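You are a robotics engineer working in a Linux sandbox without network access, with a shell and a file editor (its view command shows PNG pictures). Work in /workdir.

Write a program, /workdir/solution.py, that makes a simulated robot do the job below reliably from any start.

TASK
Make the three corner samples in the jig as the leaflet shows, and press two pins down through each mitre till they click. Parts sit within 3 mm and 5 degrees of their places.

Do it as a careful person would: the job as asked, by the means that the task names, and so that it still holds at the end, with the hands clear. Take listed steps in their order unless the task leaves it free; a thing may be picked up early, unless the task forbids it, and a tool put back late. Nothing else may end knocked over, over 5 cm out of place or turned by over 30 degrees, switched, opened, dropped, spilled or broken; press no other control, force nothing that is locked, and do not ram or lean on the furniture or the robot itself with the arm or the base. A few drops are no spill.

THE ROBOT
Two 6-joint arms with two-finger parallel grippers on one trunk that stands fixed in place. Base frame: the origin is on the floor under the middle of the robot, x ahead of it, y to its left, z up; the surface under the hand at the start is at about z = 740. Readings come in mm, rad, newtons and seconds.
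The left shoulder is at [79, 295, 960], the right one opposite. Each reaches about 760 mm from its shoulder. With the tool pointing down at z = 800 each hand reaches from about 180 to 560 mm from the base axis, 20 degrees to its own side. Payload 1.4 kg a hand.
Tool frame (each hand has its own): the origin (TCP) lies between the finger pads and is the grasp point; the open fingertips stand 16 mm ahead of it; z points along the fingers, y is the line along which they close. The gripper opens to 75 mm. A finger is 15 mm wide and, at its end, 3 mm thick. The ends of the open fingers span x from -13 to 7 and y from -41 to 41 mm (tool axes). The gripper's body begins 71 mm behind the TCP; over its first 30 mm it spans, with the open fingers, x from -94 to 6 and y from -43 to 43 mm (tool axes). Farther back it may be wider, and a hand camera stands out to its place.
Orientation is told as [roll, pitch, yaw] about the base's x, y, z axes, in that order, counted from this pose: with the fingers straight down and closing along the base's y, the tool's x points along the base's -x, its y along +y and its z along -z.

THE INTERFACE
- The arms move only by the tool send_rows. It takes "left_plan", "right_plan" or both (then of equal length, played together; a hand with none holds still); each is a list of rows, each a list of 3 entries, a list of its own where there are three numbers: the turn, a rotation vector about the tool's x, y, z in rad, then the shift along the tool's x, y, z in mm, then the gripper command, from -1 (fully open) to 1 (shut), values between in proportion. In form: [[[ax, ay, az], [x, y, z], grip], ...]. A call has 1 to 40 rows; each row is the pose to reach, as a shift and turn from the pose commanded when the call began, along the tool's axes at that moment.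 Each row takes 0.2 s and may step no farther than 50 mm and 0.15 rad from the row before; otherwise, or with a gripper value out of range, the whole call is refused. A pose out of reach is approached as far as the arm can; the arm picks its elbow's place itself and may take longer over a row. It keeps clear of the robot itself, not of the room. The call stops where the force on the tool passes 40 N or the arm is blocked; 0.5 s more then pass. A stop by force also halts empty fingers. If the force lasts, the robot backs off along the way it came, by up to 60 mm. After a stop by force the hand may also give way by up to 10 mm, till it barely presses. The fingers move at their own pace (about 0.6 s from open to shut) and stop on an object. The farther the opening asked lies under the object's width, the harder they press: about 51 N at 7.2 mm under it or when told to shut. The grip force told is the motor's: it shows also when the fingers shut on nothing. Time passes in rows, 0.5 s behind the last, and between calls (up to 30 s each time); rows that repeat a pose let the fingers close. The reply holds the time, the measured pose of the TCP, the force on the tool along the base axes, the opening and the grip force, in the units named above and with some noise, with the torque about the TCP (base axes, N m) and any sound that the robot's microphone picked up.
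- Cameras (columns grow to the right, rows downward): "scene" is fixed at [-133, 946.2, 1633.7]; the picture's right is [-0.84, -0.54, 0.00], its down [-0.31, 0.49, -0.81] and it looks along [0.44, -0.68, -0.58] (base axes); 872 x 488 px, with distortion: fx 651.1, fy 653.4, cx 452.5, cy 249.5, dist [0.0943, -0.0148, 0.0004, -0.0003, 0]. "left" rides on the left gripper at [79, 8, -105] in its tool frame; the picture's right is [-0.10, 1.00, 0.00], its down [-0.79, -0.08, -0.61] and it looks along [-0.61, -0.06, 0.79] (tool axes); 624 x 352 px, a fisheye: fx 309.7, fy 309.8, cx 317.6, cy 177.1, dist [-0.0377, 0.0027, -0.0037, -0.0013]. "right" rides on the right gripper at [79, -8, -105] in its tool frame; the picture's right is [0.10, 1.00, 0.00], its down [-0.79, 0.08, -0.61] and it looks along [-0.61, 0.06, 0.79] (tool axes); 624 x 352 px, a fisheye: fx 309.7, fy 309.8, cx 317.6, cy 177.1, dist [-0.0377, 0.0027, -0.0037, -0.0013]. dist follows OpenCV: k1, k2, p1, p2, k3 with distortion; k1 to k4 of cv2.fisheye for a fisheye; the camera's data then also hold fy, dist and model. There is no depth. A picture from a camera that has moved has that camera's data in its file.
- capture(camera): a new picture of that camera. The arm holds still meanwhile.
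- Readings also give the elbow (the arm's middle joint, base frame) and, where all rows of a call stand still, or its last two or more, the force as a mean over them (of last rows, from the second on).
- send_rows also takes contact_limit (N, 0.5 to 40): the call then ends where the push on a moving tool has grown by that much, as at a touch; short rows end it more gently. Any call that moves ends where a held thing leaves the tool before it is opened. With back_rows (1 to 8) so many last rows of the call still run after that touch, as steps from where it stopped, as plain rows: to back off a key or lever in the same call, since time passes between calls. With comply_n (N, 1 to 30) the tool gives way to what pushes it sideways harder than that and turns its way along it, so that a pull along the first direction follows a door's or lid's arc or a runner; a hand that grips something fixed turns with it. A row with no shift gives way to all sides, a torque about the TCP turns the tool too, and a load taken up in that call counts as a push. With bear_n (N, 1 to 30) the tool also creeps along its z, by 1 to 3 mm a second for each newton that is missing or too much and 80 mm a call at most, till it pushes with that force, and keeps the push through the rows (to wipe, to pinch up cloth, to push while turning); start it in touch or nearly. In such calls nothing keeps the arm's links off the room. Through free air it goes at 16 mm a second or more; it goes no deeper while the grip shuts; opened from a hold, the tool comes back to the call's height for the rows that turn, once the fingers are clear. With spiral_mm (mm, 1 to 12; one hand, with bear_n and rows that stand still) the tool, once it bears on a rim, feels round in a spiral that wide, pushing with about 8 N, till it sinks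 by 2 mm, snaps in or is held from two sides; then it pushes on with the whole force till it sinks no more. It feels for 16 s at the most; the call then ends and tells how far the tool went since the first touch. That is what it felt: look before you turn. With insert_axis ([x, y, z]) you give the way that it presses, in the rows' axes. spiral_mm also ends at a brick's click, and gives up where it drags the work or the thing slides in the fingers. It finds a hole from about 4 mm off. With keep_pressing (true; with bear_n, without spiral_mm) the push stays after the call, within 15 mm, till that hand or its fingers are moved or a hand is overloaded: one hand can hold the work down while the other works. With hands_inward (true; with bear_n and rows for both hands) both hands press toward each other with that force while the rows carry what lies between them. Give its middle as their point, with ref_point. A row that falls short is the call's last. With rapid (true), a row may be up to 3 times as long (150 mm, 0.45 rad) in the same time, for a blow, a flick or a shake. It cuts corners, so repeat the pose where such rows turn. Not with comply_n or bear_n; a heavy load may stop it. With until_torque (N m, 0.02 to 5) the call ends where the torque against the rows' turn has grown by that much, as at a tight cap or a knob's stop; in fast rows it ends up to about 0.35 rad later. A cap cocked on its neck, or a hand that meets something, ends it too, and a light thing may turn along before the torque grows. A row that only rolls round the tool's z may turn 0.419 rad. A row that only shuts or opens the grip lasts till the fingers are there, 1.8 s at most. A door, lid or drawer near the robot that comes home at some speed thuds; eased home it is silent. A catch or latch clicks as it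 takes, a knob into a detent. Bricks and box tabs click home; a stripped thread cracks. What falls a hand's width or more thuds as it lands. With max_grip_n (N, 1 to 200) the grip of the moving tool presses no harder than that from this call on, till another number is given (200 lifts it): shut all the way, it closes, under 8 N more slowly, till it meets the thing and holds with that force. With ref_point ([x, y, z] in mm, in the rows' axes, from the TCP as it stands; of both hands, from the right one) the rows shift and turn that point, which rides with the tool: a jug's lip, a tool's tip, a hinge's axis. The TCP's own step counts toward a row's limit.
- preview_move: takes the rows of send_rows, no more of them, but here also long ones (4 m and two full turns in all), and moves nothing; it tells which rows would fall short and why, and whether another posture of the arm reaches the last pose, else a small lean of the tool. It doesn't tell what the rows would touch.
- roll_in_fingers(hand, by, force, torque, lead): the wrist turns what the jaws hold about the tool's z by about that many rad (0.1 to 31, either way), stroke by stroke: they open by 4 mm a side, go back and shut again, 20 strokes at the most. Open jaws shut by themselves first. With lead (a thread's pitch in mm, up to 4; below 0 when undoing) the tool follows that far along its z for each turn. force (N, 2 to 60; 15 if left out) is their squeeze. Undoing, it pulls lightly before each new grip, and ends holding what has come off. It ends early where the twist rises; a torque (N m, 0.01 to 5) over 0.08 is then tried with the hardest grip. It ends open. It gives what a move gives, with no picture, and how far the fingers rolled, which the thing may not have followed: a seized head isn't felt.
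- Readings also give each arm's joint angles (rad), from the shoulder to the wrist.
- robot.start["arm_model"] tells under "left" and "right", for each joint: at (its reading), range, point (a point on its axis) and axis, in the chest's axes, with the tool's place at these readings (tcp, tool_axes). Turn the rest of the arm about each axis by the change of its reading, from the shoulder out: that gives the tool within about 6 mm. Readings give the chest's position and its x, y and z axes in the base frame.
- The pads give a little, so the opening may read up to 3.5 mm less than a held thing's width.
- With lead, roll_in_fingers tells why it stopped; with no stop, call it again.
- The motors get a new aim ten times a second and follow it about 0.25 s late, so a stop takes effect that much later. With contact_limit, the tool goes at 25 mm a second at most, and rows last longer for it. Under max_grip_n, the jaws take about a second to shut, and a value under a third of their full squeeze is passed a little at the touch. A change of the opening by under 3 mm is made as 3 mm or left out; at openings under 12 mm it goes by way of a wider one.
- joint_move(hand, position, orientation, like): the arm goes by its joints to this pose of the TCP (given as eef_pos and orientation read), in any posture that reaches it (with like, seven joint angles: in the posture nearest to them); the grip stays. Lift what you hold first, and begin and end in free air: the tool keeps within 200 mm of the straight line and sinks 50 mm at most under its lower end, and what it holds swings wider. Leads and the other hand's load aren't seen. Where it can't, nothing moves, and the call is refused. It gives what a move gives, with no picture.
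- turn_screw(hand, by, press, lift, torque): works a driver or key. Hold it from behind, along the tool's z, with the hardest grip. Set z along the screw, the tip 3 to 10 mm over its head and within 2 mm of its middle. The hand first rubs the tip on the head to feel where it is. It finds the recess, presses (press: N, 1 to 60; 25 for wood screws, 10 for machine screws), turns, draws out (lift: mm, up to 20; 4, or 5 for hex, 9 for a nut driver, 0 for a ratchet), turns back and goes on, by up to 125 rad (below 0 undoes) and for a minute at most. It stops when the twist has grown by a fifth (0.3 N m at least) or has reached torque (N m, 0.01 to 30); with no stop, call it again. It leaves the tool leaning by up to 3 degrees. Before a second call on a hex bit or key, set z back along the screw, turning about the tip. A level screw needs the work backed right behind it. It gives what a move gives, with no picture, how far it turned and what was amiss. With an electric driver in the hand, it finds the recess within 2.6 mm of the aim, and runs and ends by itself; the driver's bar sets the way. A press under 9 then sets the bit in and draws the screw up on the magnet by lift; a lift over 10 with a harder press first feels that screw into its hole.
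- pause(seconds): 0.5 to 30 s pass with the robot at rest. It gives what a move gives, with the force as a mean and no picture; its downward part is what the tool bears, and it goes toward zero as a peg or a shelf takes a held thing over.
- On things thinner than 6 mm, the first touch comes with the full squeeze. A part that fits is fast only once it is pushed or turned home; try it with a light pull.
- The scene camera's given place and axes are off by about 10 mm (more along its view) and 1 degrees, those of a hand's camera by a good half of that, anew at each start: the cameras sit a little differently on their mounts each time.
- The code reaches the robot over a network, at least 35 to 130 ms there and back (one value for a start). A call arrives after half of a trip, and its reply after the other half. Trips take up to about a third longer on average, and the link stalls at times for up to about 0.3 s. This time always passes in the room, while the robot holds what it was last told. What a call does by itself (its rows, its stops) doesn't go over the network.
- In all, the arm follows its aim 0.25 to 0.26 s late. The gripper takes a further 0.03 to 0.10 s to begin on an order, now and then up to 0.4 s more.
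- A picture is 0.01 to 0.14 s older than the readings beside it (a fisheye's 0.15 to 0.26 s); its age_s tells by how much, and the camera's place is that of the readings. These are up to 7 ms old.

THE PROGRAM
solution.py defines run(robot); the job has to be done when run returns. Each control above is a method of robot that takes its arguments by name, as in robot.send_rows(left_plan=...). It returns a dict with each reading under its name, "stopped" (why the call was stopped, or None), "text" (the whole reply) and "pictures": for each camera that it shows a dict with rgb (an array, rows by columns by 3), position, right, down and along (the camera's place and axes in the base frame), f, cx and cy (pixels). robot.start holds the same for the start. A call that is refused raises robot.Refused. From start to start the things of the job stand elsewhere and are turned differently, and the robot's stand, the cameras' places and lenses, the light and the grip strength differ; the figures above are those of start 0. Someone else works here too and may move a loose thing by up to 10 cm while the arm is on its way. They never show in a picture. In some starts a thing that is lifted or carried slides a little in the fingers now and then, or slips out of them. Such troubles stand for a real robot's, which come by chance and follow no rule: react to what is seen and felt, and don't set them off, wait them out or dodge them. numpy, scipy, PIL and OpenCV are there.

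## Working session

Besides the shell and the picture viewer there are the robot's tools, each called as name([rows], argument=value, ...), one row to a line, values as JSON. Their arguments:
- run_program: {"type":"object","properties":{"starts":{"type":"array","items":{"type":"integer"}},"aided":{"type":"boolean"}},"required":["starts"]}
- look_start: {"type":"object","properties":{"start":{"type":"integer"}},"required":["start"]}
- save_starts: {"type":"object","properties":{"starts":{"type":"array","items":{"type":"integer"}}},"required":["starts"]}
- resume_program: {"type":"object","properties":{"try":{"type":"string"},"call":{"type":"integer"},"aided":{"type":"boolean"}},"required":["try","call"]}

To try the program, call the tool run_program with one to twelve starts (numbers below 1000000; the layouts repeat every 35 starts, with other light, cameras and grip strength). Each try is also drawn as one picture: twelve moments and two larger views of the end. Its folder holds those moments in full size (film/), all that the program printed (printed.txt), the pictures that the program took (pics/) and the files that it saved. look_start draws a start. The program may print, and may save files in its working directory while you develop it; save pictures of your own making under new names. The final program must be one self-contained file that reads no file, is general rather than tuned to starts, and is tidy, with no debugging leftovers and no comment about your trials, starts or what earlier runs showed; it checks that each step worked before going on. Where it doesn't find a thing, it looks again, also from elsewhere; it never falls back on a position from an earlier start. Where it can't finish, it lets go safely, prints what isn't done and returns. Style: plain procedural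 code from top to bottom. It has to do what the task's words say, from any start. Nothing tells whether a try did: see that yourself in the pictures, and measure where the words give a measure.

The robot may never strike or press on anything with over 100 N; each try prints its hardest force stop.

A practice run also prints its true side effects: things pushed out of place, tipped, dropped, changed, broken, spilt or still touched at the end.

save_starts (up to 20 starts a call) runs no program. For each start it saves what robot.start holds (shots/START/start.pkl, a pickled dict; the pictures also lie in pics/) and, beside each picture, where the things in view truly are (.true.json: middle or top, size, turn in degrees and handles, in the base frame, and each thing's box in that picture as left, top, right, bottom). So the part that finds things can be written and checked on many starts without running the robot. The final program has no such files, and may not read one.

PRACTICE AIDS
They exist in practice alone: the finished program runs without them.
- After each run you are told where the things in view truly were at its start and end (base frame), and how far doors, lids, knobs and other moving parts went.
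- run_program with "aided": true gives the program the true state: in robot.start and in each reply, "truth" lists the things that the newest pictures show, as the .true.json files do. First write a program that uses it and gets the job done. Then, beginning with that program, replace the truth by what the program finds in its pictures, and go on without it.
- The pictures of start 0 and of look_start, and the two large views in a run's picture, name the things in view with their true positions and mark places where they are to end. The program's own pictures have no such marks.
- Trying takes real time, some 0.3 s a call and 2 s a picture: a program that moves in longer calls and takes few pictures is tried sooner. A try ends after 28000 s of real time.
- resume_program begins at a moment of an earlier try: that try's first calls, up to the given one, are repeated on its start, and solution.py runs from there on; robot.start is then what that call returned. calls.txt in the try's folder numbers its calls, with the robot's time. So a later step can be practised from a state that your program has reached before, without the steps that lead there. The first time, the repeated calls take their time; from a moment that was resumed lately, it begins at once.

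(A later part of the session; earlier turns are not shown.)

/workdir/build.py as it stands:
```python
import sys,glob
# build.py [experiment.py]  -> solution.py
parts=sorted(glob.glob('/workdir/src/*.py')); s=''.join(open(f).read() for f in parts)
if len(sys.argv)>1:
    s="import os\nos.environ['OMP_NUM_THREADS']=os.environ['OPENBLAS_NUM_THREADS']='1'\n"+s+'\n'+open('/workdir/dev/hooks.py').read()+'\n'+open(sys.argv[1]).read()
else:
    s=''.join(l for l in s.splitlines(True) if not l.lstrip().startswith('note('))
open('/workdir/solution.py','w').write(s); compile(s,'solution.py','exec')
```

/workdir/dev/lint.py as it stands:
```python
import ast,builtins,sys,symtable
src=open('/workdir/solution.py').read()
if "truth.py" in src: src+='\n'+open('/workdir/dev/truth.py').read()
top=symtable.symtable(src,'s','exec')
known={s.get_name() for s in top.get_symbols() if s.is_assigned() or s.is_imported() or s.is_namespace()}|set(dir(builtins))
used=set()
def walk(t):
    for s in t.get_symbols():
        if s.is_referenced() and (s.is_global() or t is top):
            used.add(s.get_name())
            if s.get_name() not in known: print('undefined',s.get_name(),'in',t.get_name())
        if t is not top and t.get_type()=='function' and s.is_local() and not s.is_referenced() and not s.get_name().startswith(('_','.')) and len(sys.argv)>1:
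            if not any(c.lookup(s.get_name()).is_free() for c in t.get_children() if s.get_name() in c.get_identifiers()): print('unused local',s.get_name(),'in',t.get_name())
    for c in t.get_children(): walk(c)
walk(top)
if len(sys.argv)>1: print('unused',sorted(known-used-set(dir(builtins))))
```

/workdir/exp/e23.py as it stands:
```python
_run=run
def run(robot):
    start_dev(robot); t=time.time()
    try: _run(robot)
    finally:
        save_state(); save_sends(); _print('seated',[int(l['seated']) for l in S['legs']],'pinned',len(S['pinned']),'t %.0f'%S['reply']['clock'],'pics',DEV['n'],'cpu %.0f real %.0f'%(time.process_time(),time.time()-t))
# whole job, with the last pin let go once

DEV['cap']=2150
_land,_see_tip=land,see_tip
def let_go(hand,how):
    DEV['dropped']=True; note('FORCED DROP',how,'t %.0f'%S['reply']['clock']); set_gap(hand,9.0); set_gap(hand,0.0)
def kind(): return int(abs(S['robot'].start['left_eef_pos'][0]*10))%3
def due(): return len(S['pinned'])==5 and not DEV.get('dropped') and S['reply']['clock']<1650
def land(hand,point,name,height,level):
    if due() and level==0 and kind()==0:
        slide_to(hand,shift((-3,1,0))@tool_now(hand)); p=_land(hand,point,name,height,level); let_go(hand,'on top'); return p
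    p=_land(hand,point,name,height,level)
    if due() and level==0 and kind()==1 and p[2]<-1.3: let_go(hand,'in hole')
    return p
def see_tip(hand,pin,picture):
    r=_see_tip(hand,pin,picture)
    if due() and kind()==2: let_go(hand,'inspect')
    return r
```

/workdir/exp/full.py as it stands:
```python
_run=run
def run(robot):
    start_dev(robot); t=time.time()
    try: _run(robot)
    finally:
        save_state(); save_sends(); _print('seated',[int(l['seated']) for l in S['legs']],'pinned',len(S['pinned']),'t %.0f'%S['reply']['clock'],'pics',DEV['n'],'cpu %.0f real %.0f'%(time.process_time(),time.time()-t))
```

run_program(starts=[351,352,360,362,364,353,357,365,366,369,376,383], aided=true)

```text
start 351: the program crashed; ended at 11 s after 5 calls; force stops 0; side effects: none; picture: runs/043_start351/film.png
truly, at the start (base frame, mm): upright sample leg middle [329.0, 112.0, 799.0], turned -96.0 degrees; lying sample leg middle [360.0, -345.0, 764.0], turned 41.0 degrees; upright sample leg middle [682.0, 76.0, 784.0], turned 89.0 degrees; lying sample leg middle [322.0, 25.0, 764.0], turned 73.0 degrees; upright sample leg middle [385.0, -86.0, 799.0], turned -22.0 degrees; lying sample leg middle [386.0, -244.0, 764.0], turned -41.0 degrees; corner sample job board middle [480.0, -82.0, 757.0], turned -90.0 degrees; pinning jig middle [540.0, -82.0, 798.0], turned -90.0 degrees; keepsake button middle [333.0, 438.0, 750.0], turned -90.0 degrees; peg holder middle [333.0, 498.0, 744.0], turned -90.0 degrees
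truly, at the end (base frame, mm): upright sample leg middle [329.0, 112.0, 799.0], turned -96.0 degrees; lying sample leg middle [360.0, -345.0, 764.0], turned 41.0 degrees; upright sample leg middle [682.0, 76.0, 784.0], turned 89.0 degrees; lying sample leg middle [322.0, 25.0, 764.0], turned 73.0 degrees; upright sample leg middle [385.0, -86.0, 799.0], turned -22.0 degrees; lying sample leg middle [386.0, -244.0, 764.0], turned -41.0 degrees; peg holder middle [333.0, 498.0, 744.0], turned -90.0 degrees; pinning jig middle [540.0, -82.0, 798.0], turned -90.0 degrees
seated [0, 0, 0, 0, 0, 0] pinned 0 t 11 pics 2 cpu 3 real 16
Traceback (most recent call last):
  File "solution.py", line 2610, in run
    try: _run(robot)
         ~~~~^^^^^^^
  File "solution.py", line 2530, in run
    do_job()
    ~~~~~~^^
  File "solution.py", line 2513, in do_job
    survey()
    ~~~~~~^^
  File "solution.py", line 1537, in survey
    look_for(TABLE_SPOTS[TABLE_SPOTS[:, 1] * SIDE[hand] > -70], 350, pictures, {hand: viewpoints(hand)})
    ~~~~~~~~^^^^^^^^^^^^^^^^^^^^^^^^^^^^^^^^^^^^^^^^^^^^^^^^^^^^^^^^^^^^^^^^^^^^^^^^^^^^^^^^^^^^^^^^^^^^
  File "solution.py", line 1273, in look_for
    pictures.append(look(hand))
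                    ~~~~^^^^^^
  File "solution.py", line 644, in look
    return locate(hand, capture(hand), strained)
                        ~~~~~~~^^^^^^
  File "solution.py", line 2552, in capture
    if r['clock']>DEV.get('cap',1e9): raise SystemExit('time cap')
       ~^^^^^^^^^
KeyError: 'clock'

start 352: the program crashed; ended at 10 s after 5 calls; force stops 0; side effects: none; picture: runs/043_start352/film.png
truly, at the start (base frame, mm): upright sample leg middle [632.0, 43.0, 749.0], turned -23.0 degrees; lying sample leg middle [625.0, -449.0, 749.0], turned 86.0 degrees; upright sample leg middle [411.0, -29.0, 799.0], turned -166.0 degrees; lying sample leg middle [277.0, -134.0, 764.0], turned 141.0 degrees; upright sample leg middle [474.0, 232.0, 799.0], turned 146.0 degrees; lying sample leg middle [566.0, -174.0, 764.0], turned 99.0 degrees; corner sample job board middle [430.0, -82.0, 757.0], turned -90.0 degrees; pinning jig middle [490.0, -82.0, 798.0], turned -90.0 degrees; keepsake button middle [283.0, 438.0, 750.0], turned -90.0 degrees
truly, at the end (base frame, mm): upright sample leg middle [632.0, 43.0, 749.0], turned -23.0 degrees; lying sample leg middle [625.0, -449.0, 749.0], turned 86.0 degrees; upright sample leg middle [411.0, -29.0, 799.0], turned -166.0 degrees; lying sample leg middle [277.0, -134.0, 764.0], turned 141.0 degrees; upright sample leg middle [474.0, 232.0, 799.0], turned 146.0 degrees; lying sample leg middle [566.0, -174.0, 764.0], turned 99.0 degrees; corner pin middle [370.0, 18.0, 761.0], turned -90.0 degrees; corner pin middle [370.0, -22.0, 761.0], turned -90.0 degrees; pinning jig middle [490.0, -82.0, 798.0], turned -90.0 degrees; corner sample job board middle [430.0, -82.0, 757.0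], turned -90.0 degrees
seated [0, 0, 0, 0, 0, 0] pinned 0 t 10 pics 2 cpu 3 real 15
Traceback (most recent call last):
  File "solution.py", line 2610, in run
    try: _run(robot)
         ~~~~^^^^^^^
  File "solution.py", line 2530, in run
    do_job()
    ~~~~~~^^
  File "solution.py", line 2513, in do_job
    survey()
    ~~~~~~^^
  File "solution.py", line 1537, in survey
    look_for(TABLE_SPOTS[TABLE_SPOTS[:, 1] * SIDE[hand] > -70], 350, pictures, {hand: viewpoints(hand)})
    ~~~~~~~~^^^^^^^^^^^^^^^^^^^^^^^^^^^^^^^^^^^^^^^^^^^^^^^^^^^^^^^^^^^^^^^^^^^^^^^^^^^^^^^^^^^^^^^^^^^^
  File "solution.py", line 1273, in look_for
    pictures.append(look(hand))
                    ~~~~^^^^^^
  File "solution.py", line 644, in look
    return locate(hand, capture(hand), strained)
                        ~~~~~~~^^^^^^
  File "solution.py", line 2552, in capture
    if r['clock']>DEV.get('cap',1e9): raise SystemExit('time cap')
       ~^^^^^^^^^
KeyError: 'clock'

start 360: the program crashed; ended at 10 s after 5 calls; force stops 0; side effects: none; picture: runs/043_start360/film.png
truly, at the start (base frame, mm): upright sample leg middle [374.0, 430.0, 799.0], turned -37.0 degrees; lying sample leg middle [518.0, -283.0, 764.0], turned -86.0 degrees; upright sample leg middle [605.0, 369.0, 799.0], turned -108.0 degrees; lying sample leg middle [322.0, -36.0, 764.0], turned 100.0 degrees; upright sample leg middle [627.0, 325.0, 799.0], turned 21.0 degrees; lying sample leg middle [632.0, 36.0, 764.0], turned 68.0 degrees; corner sample job board middle [480.0, 68.0, 757.0], turned -90.0 degrees; pinning jig middle [540.0, 68.0, 798.0], turned -90.0 degrees; keepsake button middle [333.0, 588.0, 750.0], turned -90.0 degrees
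truly, at the end (base frame, mm): upright sample leg middle [374.0, 430.0, 799.0], turned -37.0 degrees; lying sample leg middle [518.0, -283.0, 764.0], turned -86.0 degrees; upright sample leg middle [605.0, 369.0, 799.0], turned -108.0 degrees; lying sample leg middle [322.0, -36.0, 764.0], turned 100.0 degrees; upright sample leg middle [627.0, 325.0, 799.0], turned 21.0 degrees; lying sample leg middle [632.0, 36.0, 764.0], turned 68.0 degrees; corner pin middle [420.0, 128.0, 761.0], turned -90.0 degrees; keepsake button middle [333.0, 588.0, 750.0], turned -90.0 degrees; peg holder middle [333.0, 648.0, 744.0], turned -90.0 degrees; keepsake plate middle [333.0, 688.0, 750.0], turned -90.0 degrees; pinning jig middle [540.0, 68.0, 798.0], turned -90.0 degrees; corner sample job board middle [480.0, 68.0, 757.0], turned -90.0 degrees
seated [0, 0, 0, 0, 0, 0] pinned 0 t 10 pics 2 cpu 3 real 13
Traceback (most recent call last):
  File "solution.py", line 2610, in run
    try: _run(robot)
         ~~~~^^^^^^^
  File "solution.py", line 2530, in run
    do_job()
    ~~~~~~^^
  File "solution.py", line 2513, in do_job
    survey()
    ~~~~~~^^
  File "solution.py", line 1537, in survey
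    look_for(TABLE_SPOTS[TABLE_SPOTS[:, 1] * SIDE[hand] > -70], 350, pictures, {hand: viewpoints(hand)})
    ~~~~~~~~^^^^^^^^^^^^^^^^^^^^^^^^^^^^^^^^^^^^^^^^^^^^^^^^^^^^^^^^^^^^^^^^^^^^^^^^^^^^^^^^^^^^^^^^^^^^
  File "solution.py", line 1273, in look_for
    pictures.append(look(hand))
                    ~~~~^^^^^^
  File "solution.py", line 644, in look
    return locate(hand, capture(hand), strained)
                        ~~~~~~~^^^^^^
  File "solution.py", line 2552, in capture
    if r['clock']>DEV.get('cap',1e9): raise SystemExit('time cap')
       ~^^^^^^^^^
KeyError: 'clock'

start 362: the program crashed; ended at 10 s after 5 calls; force stops 0; side effects: none; picture: runs/043_start362/film.png
truly, at the start (base frame, mm): upright sample leg middle [538.0, 242.0, 799.0], turned -17.0 degrees; lying sample leg middle [709.0, -327.0, 764.0], turned -77.0 degrees; upright sample leg middle [568.0, 84.0, 799.0], turned 64.0 degrees; lying sample leg middle [444.0, -26.0, 764.0], turned 179.0 degrees; upright sample leg middle [428.0, 106.0, 799.0], turned -90.0 degrees; lying sample leg middle [552.0, -224.0, 764.0], turned -84.0 degrees; corner sample job board middle [580.0, -32.0, 757.0], turned -90.0 degrees; keepsake button middle [433.0, 488.0, 750.0], turned -90.0 degrees; pinning jig middle [640.0, -32.0, 798.0], turned -90.0 degrees
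truly, at the end (base frame, mm): upright sample leg middle [538.0, 242.0, 799.0], turned -17.0 degrees; lying sample leg middle [709.0, -327.0, 764.0], turned -77.0 degrees; upright sample leg middle [568.0, 84.0, 799.0], turned 64.0 degrees; lying sample leg middle [444.0, -26.0, 764.0], turned 179.0 degrees; upright sample leg middle [428.0, 106.0, 799.0], turned -90.0 degrees; lying sample leg middle [552.0, -224.0, 764.0], turned -84.0 degrees; keepsake button middle [433.0, 488.0, 750.0], turned -90.0 degrees; peg holder middle [433.0, 548.0, 744.0], turned -90.0 degrees; keepsake plate middle [433.0, 588.0, 750.0], turned -90.0 degrees; corner sample job board middle [580.0, -32.0, 757.0], turned -90.0 degrees; pinning jig middle [640.0, -32.0, 798.0], turned -90.0 degrees
seated [0, 0, 0, 0, 0, 0] pinned 0 t 10 pics 2 cpu 3 real 14
Traceback (most recent call last):
  File "solution.py", line 2610, in run
    try: _run(robot)
         ~~~~^^^^^^^
  File "solution.py", line 2530, in run
    do_job()
    ~~~~~~^^
  File "solution.py", line 2513, in do_job
    survey()
    ~~~~~~^^
  File "solution.py", line 1537, in survey
    look_for(TABLE_SPOTS[TABLE_SPOTS[:, 1] * SIDE[hand] > -70], 350, pictures, {hand: viewpoints(hand)})
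    ~~~~~~~~^^^^^^^^^^^^^^^^^^^^^^^^^^^^^^^^^^^^^^^^^^^^^^^^^^^^^^^^^^^^^^^^^^^^^^^^^^^^^^^^^^^^^^^^^^^^
  File "solution.py", line 1273, in look_for
    pictures.append(look(hand))
                    ~~~~^^^^^^
  File "solution.py", line 644, in look
    return locate(hand, capture(hand), strained)
                        ~~~~~~~^^^^^^
  File "solution.py", line 2552, in capture
    if r['clock']>DEV.get('cap',1e9): raise SystemExit('time cap')
       ~^^^^^^^^^
KeyError: 'clock'

start 364: the program crashed; ended at 11 s after 5 calls; force stops 0; side effects: none; picture: runs/043_start364/film.png
truly, at the start (base frame, mm): upright sample leg middle [527.0, 347.0, 799.0], turned 3.0 degrees; lying sample leg middle [466.0, 84.0, 764.0], turned 57.0 degrees; upright sample leg middle [730.0, 470.0, 799.0], turned -141.0 degrees; lying sample leg middle [534.0, -309.0, 764.0], turned 88.0 degrees; upright sample leg middle [581.0, 398.0, 799.0], turned 38.0 degrees; lying sample leg middle [509.0, -130.0, 764.0], turned -89.0 degrees; corner sample job board middle [580.0, 68.0, 757.0], turned -90.0 degrees; pinning jig middle [640.0, 68.0, 798.0], turned -90.0 degrees
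truly, at the end (base frame, mm): upright sample leg middle [527.0, 347.0, 799.0], turned 3.0 degrees; lying sample leg middle [466.0, 84.0, 764.0], turned 57.0 degrees; upright sample leg middle [730.0, 470.0, 799.0], turned -141.0 degrees; lying sample leg middle [534.0, -309.0, 764.0], turned 88.0 degrees; upright sample leg middle [581.0, 398.0, 799.0], turned 38.0 degrees; lying sample leg middle [509.0, -130.0, 764.0], turned -89.0 degrees; keepsake button middle [433.0, 588.0, 750.0], turned -90.0 degrees; peg holder middle [433.0, 648.0, 744.0], turned -90.0 degrees; corner sample job board middle [580.0, 68.0, 757.0], turned -90.0 degrees; pinning jig middle [640.0, 68.0, 798.0], turned -90.0 degrees; keepsake plate middle [433.0, 688.0, 750.0], turned -90.0 degrees
seated [0, 0, 0, 0, 0, 0] pinned 0 t 11 pics 2 cpu 3 real 15
Traceback (most recent call last):
  File "solution.py", line 2610, in run
    try: _run(robot)
         ~~~~^^^^^^^
  File "solution.py", line 2530, in run
    do_job()
    ~~~~~~^^
  File "solution.py", line 2513, in do_job
    survey()
    ~~~~~~^^
  File "solution.py", line 1537, in survey
    look_for(TABLE_SPOTS[TABLE_SPOTS[:, 1] * SIDE[hand] > -70], 350, pictures, {hand: viewpoints(hand)})
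    ~~~~~~~~^^^^^^^^^^^^^^^^^^^^^^^^^^^^^^^^^^^^^^^^^^^^^^^^^^^^^^^^^^^^^^^^^^^^^^^^^^^^^^^^^^^^^^^^^^^^
  File "solution.py", line 1273, in look_for
    pictures.append(look(hand))
                    ~~~~^^^^^^
  File "solution.py", line 644, in look
    return locate(hand, capture(hand), strained)
                        ~~~~~~~^^^^^^
  File "solution.py", line 2552, in capture
    if r['clock']>DEV.get('cap',1e9): raise SystemExit('time cap')
       ~^^^^^^^^^
KeyError: 'clock'

start 353: the program crashed; ended at 12 s after 5 calls; force stops 0; side effects: none; picture: runs/043_start353/film.png
truly, at the start (base frame, mm): upright sample leg middle [438.0, 243.0, 799.0], turned 161.0 degrees; lying sample leg middle [399.0, -464.0, 764.0], turned 98.0 degrees; upright sample leg middle [680.0, 213.0, 799.0], turned -102.0 degrees; lying sample leg middle [376.0, -330.0, 764.0], turned -33.0 degrees; upright sample leg middle [562.0, 206.0, 799.0], turned 130.0 degrees; lying sample leg middle [527.0, -373.0, 764.0], turned 148.0 degrees; corner sample job board middle [530.0, -132.0, 757.0], turned -90.0 degrees; pinning jig middle [590.0, -132.0, 798.0], turned -90.0 degrees; keepsake button middle [383.0, 388.0, 750.0], turned -90.0 degrees
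truly, at the end (base frame, mm): upright sample leg middle [438.0, 243.0, 799.0], turned 161.0 degrees; lying sample leg middle [399.0, -464.0, 764.0], turned 98.0 degrees; upright sample leg middle [680.0, 213.0, 799.0], turned -102.0 degrees; lying sample leg middle [376.0, -330.0, 764.0], turned -33.0 degrees; upright sample leg middle [562.0, 206.0, 799.0], turned 130.0 degrees; lying sample leg middle [527.0, -373.0, 764.0], turned 148.0 degrees; keepsake button middle [383.0, 388.0, 750.0], turned -90.0 degrees; peg holder middle [383.0, 448.0, 744.0], turned -90.0 degrees; keepsake plate middle [383.0, 488.0, 750.0], turned -90.0 degrees; pinning jig middle [590.0, -132.0, 798.0], turned -90.0 degrees
seated [0, 0, 0, 0, 0, 0] pinned 0 t 12 pics 2 cpu 3 real 17
Traceback (most recent call last):
  File "solution.py", line 2610, in run
    try: _run(robot)
         ~~~~^^^^^^^
  File "solution.py", line 2530, in run
    do_job()
    ~~~~~~^^
  File "solution.py", line 2513, in do_job
    survey()
    ~~~~~~^^
  File "solution.py", line 1537, in survey
    look_for(TABLE_SPOTS[TABLE_SPOTS[:, 1] * SIDE[hand] > -70], 350, pictures, {hand: viewpoints(hand)})
    ~~~~~~~~^^^^^^^^^^^^^^^^^^^^^^^^^^^^^^^^^^^^^^^^^^^^^^^^^^^^^^^^^^^^^^^^^^^^^^^^^^^^^^^^^^^^^^^^^^^^
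  File "solution.py", line 1273, in look_for
    pictures.append(look(hand))
                    ~~~~^^^^^^
  File "solution.py", line 644, in look
    return locate(hand, capture(hand), strained)
                        ~~~~~~~^^^^^^
  File "solution.py", line 2552, in capture
    if r['clock']>DEV.get('cap',1e9): raise SystemExit('time cap')
       ~^^^^^^^^^
KeyError: 'clock'

start 357: the program crashed; ended at 10 s after 5 calls; force stops 0; side effects: none; picture: runs/043_start357/film.png
truly, at the start (base frame, mm): upright sample leg middle [397.0, 283.0, 799.0], turned -172.0 degrees; lying sample leg middle [628.0, -58.0, 764.0], turned 101.0 degrees; upright sample leg middle [615.0, 188.0, 799.0], turned 90.0 degrees; lying sample leg middle [350.0, -57.0, 764.0], turned 138.0 degrees; upright sample leg middle [638.0, 142.0, 799.0], turned 116.0 degrees; lying sample leg middle [345.0, -266.0, 764.0], turned 104.0 degrees; corner sample job board middle [480.0, 18.0, 757.0], turned -90.0 degrees; pinning jig middle [540.0, 18.0, 798.0], turned -90.0 degrees; keepsake button middle [333.0, 538.0, 750.0], turned -90.0 degrees; peg holder middle [333.0, 598.0, 744.0], turned -90.0 degrees
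truly, at the end (base frame, mm): upright sample leg middle [397.0, 283.0, 799.0], turned -172.0 degrees; lying sample leg middle [628.0, -58.0, 764.0], turned 101.0 degrees; upright sample leg middle [615.0, 188.0, 799.0], turned 90.0 degrees; lying sample leg middle [350.0, -57.0, 764.0], turned 138.0 degrees; upright sample leg middle [638.0, 142.0, 799.0], turned 116.0 degrees; lying sample leg middle [345.0, -266.0, 764.0], turned 104.0 degrees; corner pin middle [420.0, 118.0, 761.0], turned -90.0 degrees; corner pin middle [420.0, 78.0, 761.0], turned -90.0 degrees; keepsake button middle [333.0, 538.0, 750.0], turned -90.0 degrees; peg holder middle [333.0, 598.0, 744.0], turned -90.0 degrees; keepsake plate middle [333.0, 638.0, 750.0], turned -90.0 degrees; pinning jig middle [540.0, 18.0, 798.0], turned -90.0 degrees; corner sample job board middle [480.0, 18.0, 757.0], turned -90.0 degrees
seated [0, 0, 0, 0, 0, 0] pinned 0 t 10 pics 2 cpu 3 real 15
Traceback (most recent call last):
  File "solution.py", line 2610, in run
    try: _run(robot)
         ~~~~^^^^^^^
  File "solution.py", line 2530, in run
    do_job()
    ~~~~~~^^
  File "solution.py", line 2513, in do_job
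    survey()
    ~~~~~~^^
  File "solution.py", line 1537, in survey
    look_for(TABLE_SPOTS[TABLE_SPOTS[:, 1] * SIDE[hand] > -70], 350, pictures, {hand: viewpoints(hand)})
    ~~~~~~~~^^^^^^^^^^^^^^^^^^^^^^^^^^^^^^^^^^^^^^^^^^^^^^^^^^^^^^^^^^^^^^^^^^^^^^^^^^^^^^^^^^^^^^^^^^^^
  File "solution.py", line 1273, in look_for
    pictures.append(look(hand))
                    ~~~~^^^^^^
  File "solution.py", line 644, in look
    return locate(hand, capture(hand), strained)
                        ~~~~~~~^^^^^^
  File "solution.py", line 2552, in capture
    if r['clock']>DEV.get('cap',1e9): raise SystemExit('time cap')
       ~^^^^^^^^^
KeyError: 'clock'

start 365: the program crashed; ended at 9 s after 5 calls; force stops 0; side effects: none; picture: runs/043_start365/film.png
truly, at the start (base frame, mm): upright sample leg middle [271.0, 123.0, 799.0], turned 174.0 degrees; lying sample leg middle [315.0, -270.0, 764.0], turned -177.0 degrees; upright sample leg middle [235.0, 297.0, 799.0], turned -63.0 degrees; lying sample leg middle [241.0, -114.0, 764.0], turned 29.0 degrees; upright sample leg middle [403.0, 225.0, 799.0], turned -103.0 degrees; lying sample leg middle [597.0, -364.0, 755.0], turned 111.0 degrees; corner sample job board middle [380.0, -32.0, 757.0], turned -90.0 degrees; pinning jig middle [440.0, -32.0, 798.0], turned -90.0 degrees; keepsake button middle [233.0, 488.0, 750.0], turned -90.0 degrees
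truly, at the end (base frame, mm): upright sample leg middle [271.0, 123.0, 799.0], turned 174.0 degrees; lying sample leg middle [315.0, -270.0, 764.0], turned -177.0 degrees; upright sample leg middle [235.0, 297.0, 799.0], turned -63.0 degrees; lying sample leg middle [241.0, -114.0, 764.0], turned 29.0 degrees; upright sample leg middle [403.0, 225.0, 799.0], turned -103.0 degrees; lying sample leg middle [597.0, -364.0, 755.0], turned 111.0 degrees; corner pin middle [320.0, 68.0, 761.0], turned -90.0 degrees; corner pin middle [320.0, 28.0, 761.0], turned -90.0 degrees; corner pin middle [320.0, -12.0, 761.0], turned -90.0 degrees; corner pin middle [320.0, -52.0, 761.0], turned -90.0 degrees; corner pin middle [320.0, -92.0, 761.0], turned -90.0 degrees; keepsake button middle [233.0, 488.0, 750.0], turned -90.0 degrees; peg holder middle [233.0, 548.0, 744.0], turned -90.0 degrees; keepsake plate middle [233.0, 588.0, 750.0], turned -90.0 degrees; pinning jig middle [440.0, -32.0, 798.0], turned -90.0 degrees; corner sample job board middle [380.0, -32.0, 757.0], turned -90.0 degrees
seated [0, 0, 0, 0, 0, 0] pinned 0 t 9 pics 2 cpu 3 real 14
Traceback (most recent call last):
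  File "solution.py", line 2610, in run
    try: _run(robot)
         ~~~~^^^^^^^
  File "solution.py", line 2530, in run
    do_job()
    ~~~~~~^^
  File "solution.py", line 2513, in do_job
    survey()
    ~~~~~~^^
  File "solution.py", line 1537, in survey
    look_for(TABLE_SPOTS[TABLE_SPOTS[:, 1] * SIDE[hand] > -70], 350, pictures, {hand: viewpoints(hand)})
    ~~~~~~~~^^^^^^^^^^^^^^^^^^^^^^^^^^^^^^^^^^^^^^^^^^^^^^^^^^^^^^^^^^^^^^^^^^^^^^^^^^^^^^^^^^^^^^^^^^^^
  File "solution.py", line 1273, in look_for
    pictures.append(look(hand))
                    ~~~~^^^^^^
  File "solution.py", line 644, in look
    return locate(hand, capture(hand), strained)
                        ~~~~~~~^^^^^^
  File "solution.py", line 2552, in capture
    if r['clock']>DEV.get('cap',1e9): raise SystemExit('time cap')
       ~^^^^^^^^^
KeyError: 'clock'

start 366: the program crashed; ended at 9 s after 5 calls; force stops 0; side effects: none; picture: runs/043_start366/film.png
truly, at the start (base frame, mm): upright sample leg middle [369.0, 300.0, 799.0], turned -95.0 degrees; lying sample leg middle [688.0, -293.0, 764.0], turned -78.0 degrees; upright sample leg middle [544.0, 346.0, 799.0], turned 12.0 degrees; lying sample leg middle [524.0, -210.0, 764.0], turned -5.0 degrees; upright sample leg middle [633.0, 457.0, 799.0], turned -119.0 degrees; lying sample leg middle [396.0, 166.0, 764.0], turned 71.0 degrees; corner sample job board middle [530.0, 68.0, 757.0], turned -90.0 degrees; pinning jig middle [590.0, 68.0, 798.0], turned -90.0 degrees
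truly, at the end (base frame, mm): upright sample leg middle [369.0, 300.0, 799.0], turned -95.0 degrees; lying sample leg middle [688.0, -293.0, 764.0], turned -78.0 degrees; upright sample leg middle [544.0, 346.0, 799.0], turned 12.0 degrees; lying sample leg middle [524.0, -210.0, 764.0], turned -5.0 degrees; upright sample leg middle [633.0, 457.0, 799.0], turned -119.0 degrees; lying sample leg middle [396.0, 166.0, 764.0], turned 71.0 degrees; corner pin middle [470.0, 128.0, 761.0], turned -90.0 degrees; corner pin middle [470.0, 88.0, 761.0], turned -90.0 degrees; peg holder middle [383.0, 648.0, 744.0], turned -90.0 degrees; corner sample job board middle [530.0, 68.0, 757.0], turned -90.0 degrees; pinning jig middle [590.0, 68.0, 798.0], turned -90.0 degrees; leaflet middle [835.0, 175.0, 873.0], turned -89.0 degrees
seated [0, 0, 0, 0, 0, 0] pinned 0 t 9 pics 2 cpu 3 real 13
Traceback (most recent call last):
  File "solution.py", line 2610, in run
    try: _run(robot)
         ~~~~^^^^^^^
  File "solution.py", line 2530, in run
    do_job()
    ~~~~~~^^
  File "solution.py", line 2513, in do_job
    survey()
    ~~~~~~^^
  File "solution.py", line 1537, in survey
    look_for(TABLE_SPOTS[TABLE_SPOTS[:, 1] * SIDE[hand] > -70], 350, pictures, {hand: viewpoints(hand)})
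    ~~~~~~~~^^^^^^^^^^^^^^^^^^^^^^^^^^^^^^^^^^^^^^^^^^^^^^^^^^^^^^^^^^^^^^^^^^^^^^^^^^^^^^^^^^^^^^^^^^^^
  File "solution.py", line 1273, in look_for
    pictures.append(look(hand))
                    ~~~~^^^^^^
  File "solution.py", line 644, in look
    return locate(hand, capture(hand), strained)
                        ~~~~~~~^^^^^^
  File "solution.py", line 2552, in capture
    if r['clock']>DEV.get('cap',1e9): raise SystemExit('time cap')
       ~^^^^^^^^^
KeyError: 'clock'

start 369: the program crashed; ended at 11 s after 5 calls; force stops 0; side effects: none; picture: runs/043_start369/film.png
truly, at the start (base frame, mm): upright sample leg middle [385.0, 162.0, 799.0], turned 54.0 degrees; lying sample leg middle [226.0, -216.0, 764.0], turned -93.0 degrees; upright sample leg middle [315.0, 285.0, 799.0], turned -150.0 degrees; lying sample leg middle [272.0, -331.0, 764.0], turned 15.0 degrees; upright sample leg middle [265.0, 70.0, 799.0], turned 80.0 degrees; lying sample leg middle [251.0, -472.0, 758.0], turned 134.0 degrees; pinning jig middle [440.0, -82.0, 798.0], turned -90.0 degrees; corner sample job board middle [380.0, -82.0, 757.0], turned -90.0 degrees; keepsake button middle [233.0, 438.0, 750.0], turned -90.0 degrees
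truly, at the end (base frame, mm): upright sample leg middle [385.0, 162.0, 799.0], turned 54.0 degrees; lying sample leg middle [226.0, -216.0, 764.0], turned -93.0 degrees; upright sample leg middle [315.0, 285.0, 799.0], turned -150.0 degrees; lying sample leg middle [272.0, -331.0, 764.0], turned 15.0 degrees; upright sample leg middle [265.0, 70.0, 799.0], turned 80.0 degrees; lying sample leg middle [251.0, -472.0, 758.0], turned 134.0 degrees; corner pin middle [320.0, 18.0, 761.0], turned -90.0 degrees; corner pin middle [320.0, -22.0, 761.0], turned -90.0 degrees; peg holder middle [233.0, 498.0, 744.0], turned -90.0 degrees; pinning jig middle [440.0, -82.0, 798.0], turned -90.0 degrees; corner sample job board middle [380.0, -82.0, 757.0], turned -90.0 degrees
seated [0, 0, 0, 0, 0, 0] pinned 0 t 10 pics 2 cpu 3 real 15
Traceback (most recent call last):
  File "solution.py", line 2610, in run
    try: _run(robot)
         ~~~~^^^^^^^
  File "solution.py", line 2530, in run
    do_job()
    ~~~~~~^^
  File "solution.py", line 2513, in do_job
    survey()
    ~~~~~~^^
  File "solution.py", line 1537, in survey
    look_for(TABLE_SPOTS[TABLE_SPOTS[:, 1] * SIDE[hand] > -70], 350, pictures, {hand: viewpoints(hand)})
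    ~~~~~~~~^^^^^^^^^^^^^^^^^^^^^^^^^^^^^^^^^^^^^^^^^^^^^^^^^^^^^^^^^^^^^^^^^^^^^^^^^^^^^^^^^^^^^^^^^^^^
  File "solution.py", line 1273, in look_for
    pictures.append(look(hand))
                    ~~~~^^^^^^
  File "solution.py", line 644, in look
    return locate(hand, capture(hand), strained)
                        ~~~~~~~^^^^^^
  File "solution.py", line 2552, in capture
    if r['clock']>DEV.get('cap',1e9): raise SystemExit('time cap')
       ~^^^^^^^^^
KeyError: 'clock'

start 376: the program crashed; ended at 11 s after 5 calls; force stops 0; side effects: none; picture: runs/043_start376/film.png
truly, at the start (base frame, mm): upright sample leg middle [409.0, 140.0, 799.0], turned 124.0 degrees; lying sample leg middle [580.0, -316.0, 764.0], turned 161.0 degrees; upright sample leg middle [296.0, 209.0, 799.0], turned -120.0 degrees; lying sample leg middle [465.0, -371.0, 764.0], turned -102.0 degrees; upright sample leg middle [517.0, 442.0, 799.0], turned 162.0 degrees; lying sample leg middle [237.0, -198.0, 749.0], turned 74.0 degrees; corner sample job board middle [430.0, 18.0, 757.0], turned -90.0 degrees; pinning jig middle [490.0, 18.0, 798.0], turned -90.0 degrees
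truly, at the end (base frame, mm): upright sample leg middle [409.0, 140.0, 799.0], turned 124.0 degrees; lying sample leg middle [580.0, -316.0, 764.0], turned 161.0 degrees; upright sample leg middle [296.0, 209.0, 799.0], turned -120.0 degrees; lying sample leg middle [465.0, -371.0, 764.0], turned -102.0 degrees; upright sample leg middle [517.0, 442.0, 799.0], turned 162.0 degrees; lying sample leg middle [237.0, -198.0, 749.0], turned 74.0 degrees; corner pin middle [370.0, 118.0, 761.0], turned -90.0 degrees; corner pin middle [370.0, 78.0, 761.0], turned -90.0 degrees; corner pin middle [370.0, 38.0, 761.0], turned -90.0 degrees; pinning jig middle [490.0, 18.0, 798.0], turned -90.0 degrees
seated [0, 0, 0, 0, 0, 0] pinned 0 t 11 pics 2 cpu 4 real 16
Traceback (most recent call last):
  File "solution.py", line 2610, in run
    try: _run(robot)
         ~~~~^^^^^^^
  File "solution.py", line 2530, in run
    do_job()
    ~~~~~~^^
  File "solution.py", line 2513, in do_job
    survey()
    ~~~~~~^^
  File "solution.py", line 1537, in survey
    look_for(TABLE_SPOTS[TABLE_SPOTS[:, 1] * SIDE[hand] > -70], 350, pictures, {hand: viewpoints(hand)})
    ~~~~~~~~^^^^^^^^^^^^^^^^^^^^^^^^^^^^^^^^^^^^^^^^^^^^^^^^^^^^^^^^^^^^^^^^^^^^^^^^^^^^^^^^^^^^^^^^^^^^
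  File "solution.py", line 1273, in look_for
    pictures.append(look(hand))
                    ~~~~^^^^^^
  File "solution.py", line 644, in look
    return locate(hand, capture(hand), strained)
                        ~~~~~~~^^^^^^
  File "solution.py", line 2552, in capture
    if r['clock']>DEV.get('cap',1e9): raise SystemExit('time cap')
       ~^^^^^^^^^
KeyError: 'clock'

start 383: the program crashed; ended at 11 s after 5 calls; force stops 0; side effects: none; picture: runs/043_start383/film.png
truly, at the start (base frame, mm): upright sample leg middle [489.0, 226.0, 799.0], turned 162.0 degrees; lying sample leg middle [328.0, -400.0, 764.0], turned 158.0 degrees; upright sample leg middle [350.0, 289.0, 799.0], turned -107.0 degrees; lying sample leg middle [353.0, -154.0, 764.0], turned 142.0 degrees; upright sample leg middle [441.0, 175.0, 799.0], turned -20.0 degrees; lying sample leg middle [637.0, -324.0, 764.0], turned -125.0 degrees; corner sample job board middle [480.0, -32.0, 757.0], turned -90.0 degrees; pinning jig middle [540.0, -32.0, 798.0], turned -90.0 degrees
truly, at the end (base frame, mm): upright sample leg middle [489.0, 226.0, 799.0], turned 162.0 degrees; lying sample leg middle [328.0, -400.0, 764.0], turned 158.0 degrees; upright sample leg middle [350.0, 289.0, 799.0], turned -107.0 degrees; lying sample leg middle [353.0, -154.0, 764.0], turned 142.0 degrees; upright sample leg middle [441.0, 175.0, 799.0], turned -20.0 degrees; lying sample leg middle [637.0, -324.0, 764.0], turned -125.0 degrees; corner pin middle [420.0, 68.0, 761.0], turned -90.0 degrees; corner pin middle [420.0, 28.0, 761.0], turned -90.0 degrees; corner pin middle [420.0, -12.0, 761.0], turned -90.0 degrees; keepsake button middle [333.0, 488.0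, 750.0], turned -90.0 degrees; peg holder middle [333.0, 548.0, 744.0], turned -90.0 degrees; pinning jig middle [540.0, -32.0, 798.0], turned -90.0 degrees
seated [0, 0, 0, 0, 0, 0] pinned 0 t 11 pics 2 cpu 3 real 15
Traceback (most recent call last):
  File "solution.py", line 2610, in run
    try: _run(robot)
         ~~~~^^^^^^^
  File "solution.py", line 2530, in run
    do_job()
    ~~~~~~^^
  File "solution.py", line 2513, in do_job
    survey()
    ~~~~~~^^
  File "solution.py", line 1537, in survey
    look_for(TABLE_SPOTS[TABLE_SPOTS[:, 1] * SIDE[hand] > -70], 350, pictures, {hand: viewpoints(hand)})
    ~~~~~~~~^^^^^^^^^^^^^^^^^^^^^^^^^^^^^^^^^^^^^^^^^^^^^^^^^^^^^^^^^^^^^^^^^^^^^^^^^^^^^^^^^^^^^^^^^^^^
  File "solution.py", line 1273, in look_for
    pictures.append(look(hand))
                    ~~~~^^^^^^
  File "solution.py", line 644, in look
    return locate(hand, capture(hand), strained)
                        ~~~~~~~^^^^^^
  File "solution.py", line 2552, in capture
    if r['clock']>DEV.get('cap',1e9): raise SystemExit('time cap')
       ~^^^^^^^^^
KeyError: 'clock'
```

```bash
cd /workdir && sed -i "s/if r\['clock'\]>DEV.get('cap',1e9): raise SystemExit('time cap')/if S['reply']['clock']>DEV.get('cap',1e9): raise TimeoutError/" dev/hooks.py && sed -i "s/    try: _run(robot)$/    try: _run(robot)\n    except TimeoutError: _print('TIME CAP')\n    except Exception:\n        import traceback; _print('CRASH',traceback.format_exc()[-500:])/" exp/full.py exp/e23.py && python build.py exp/e23.py && python dev/lint.py; grep -n "TimeoutError" solution.py; python -c "
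import ast;ast.parse(open('solution.py').read())"
```

```text
2552:    if S['reply']['clock']>DEV.get('cap',1e9): raise TimeoutError
2611:    except TimeoutError: _print('TIME CAP')
```

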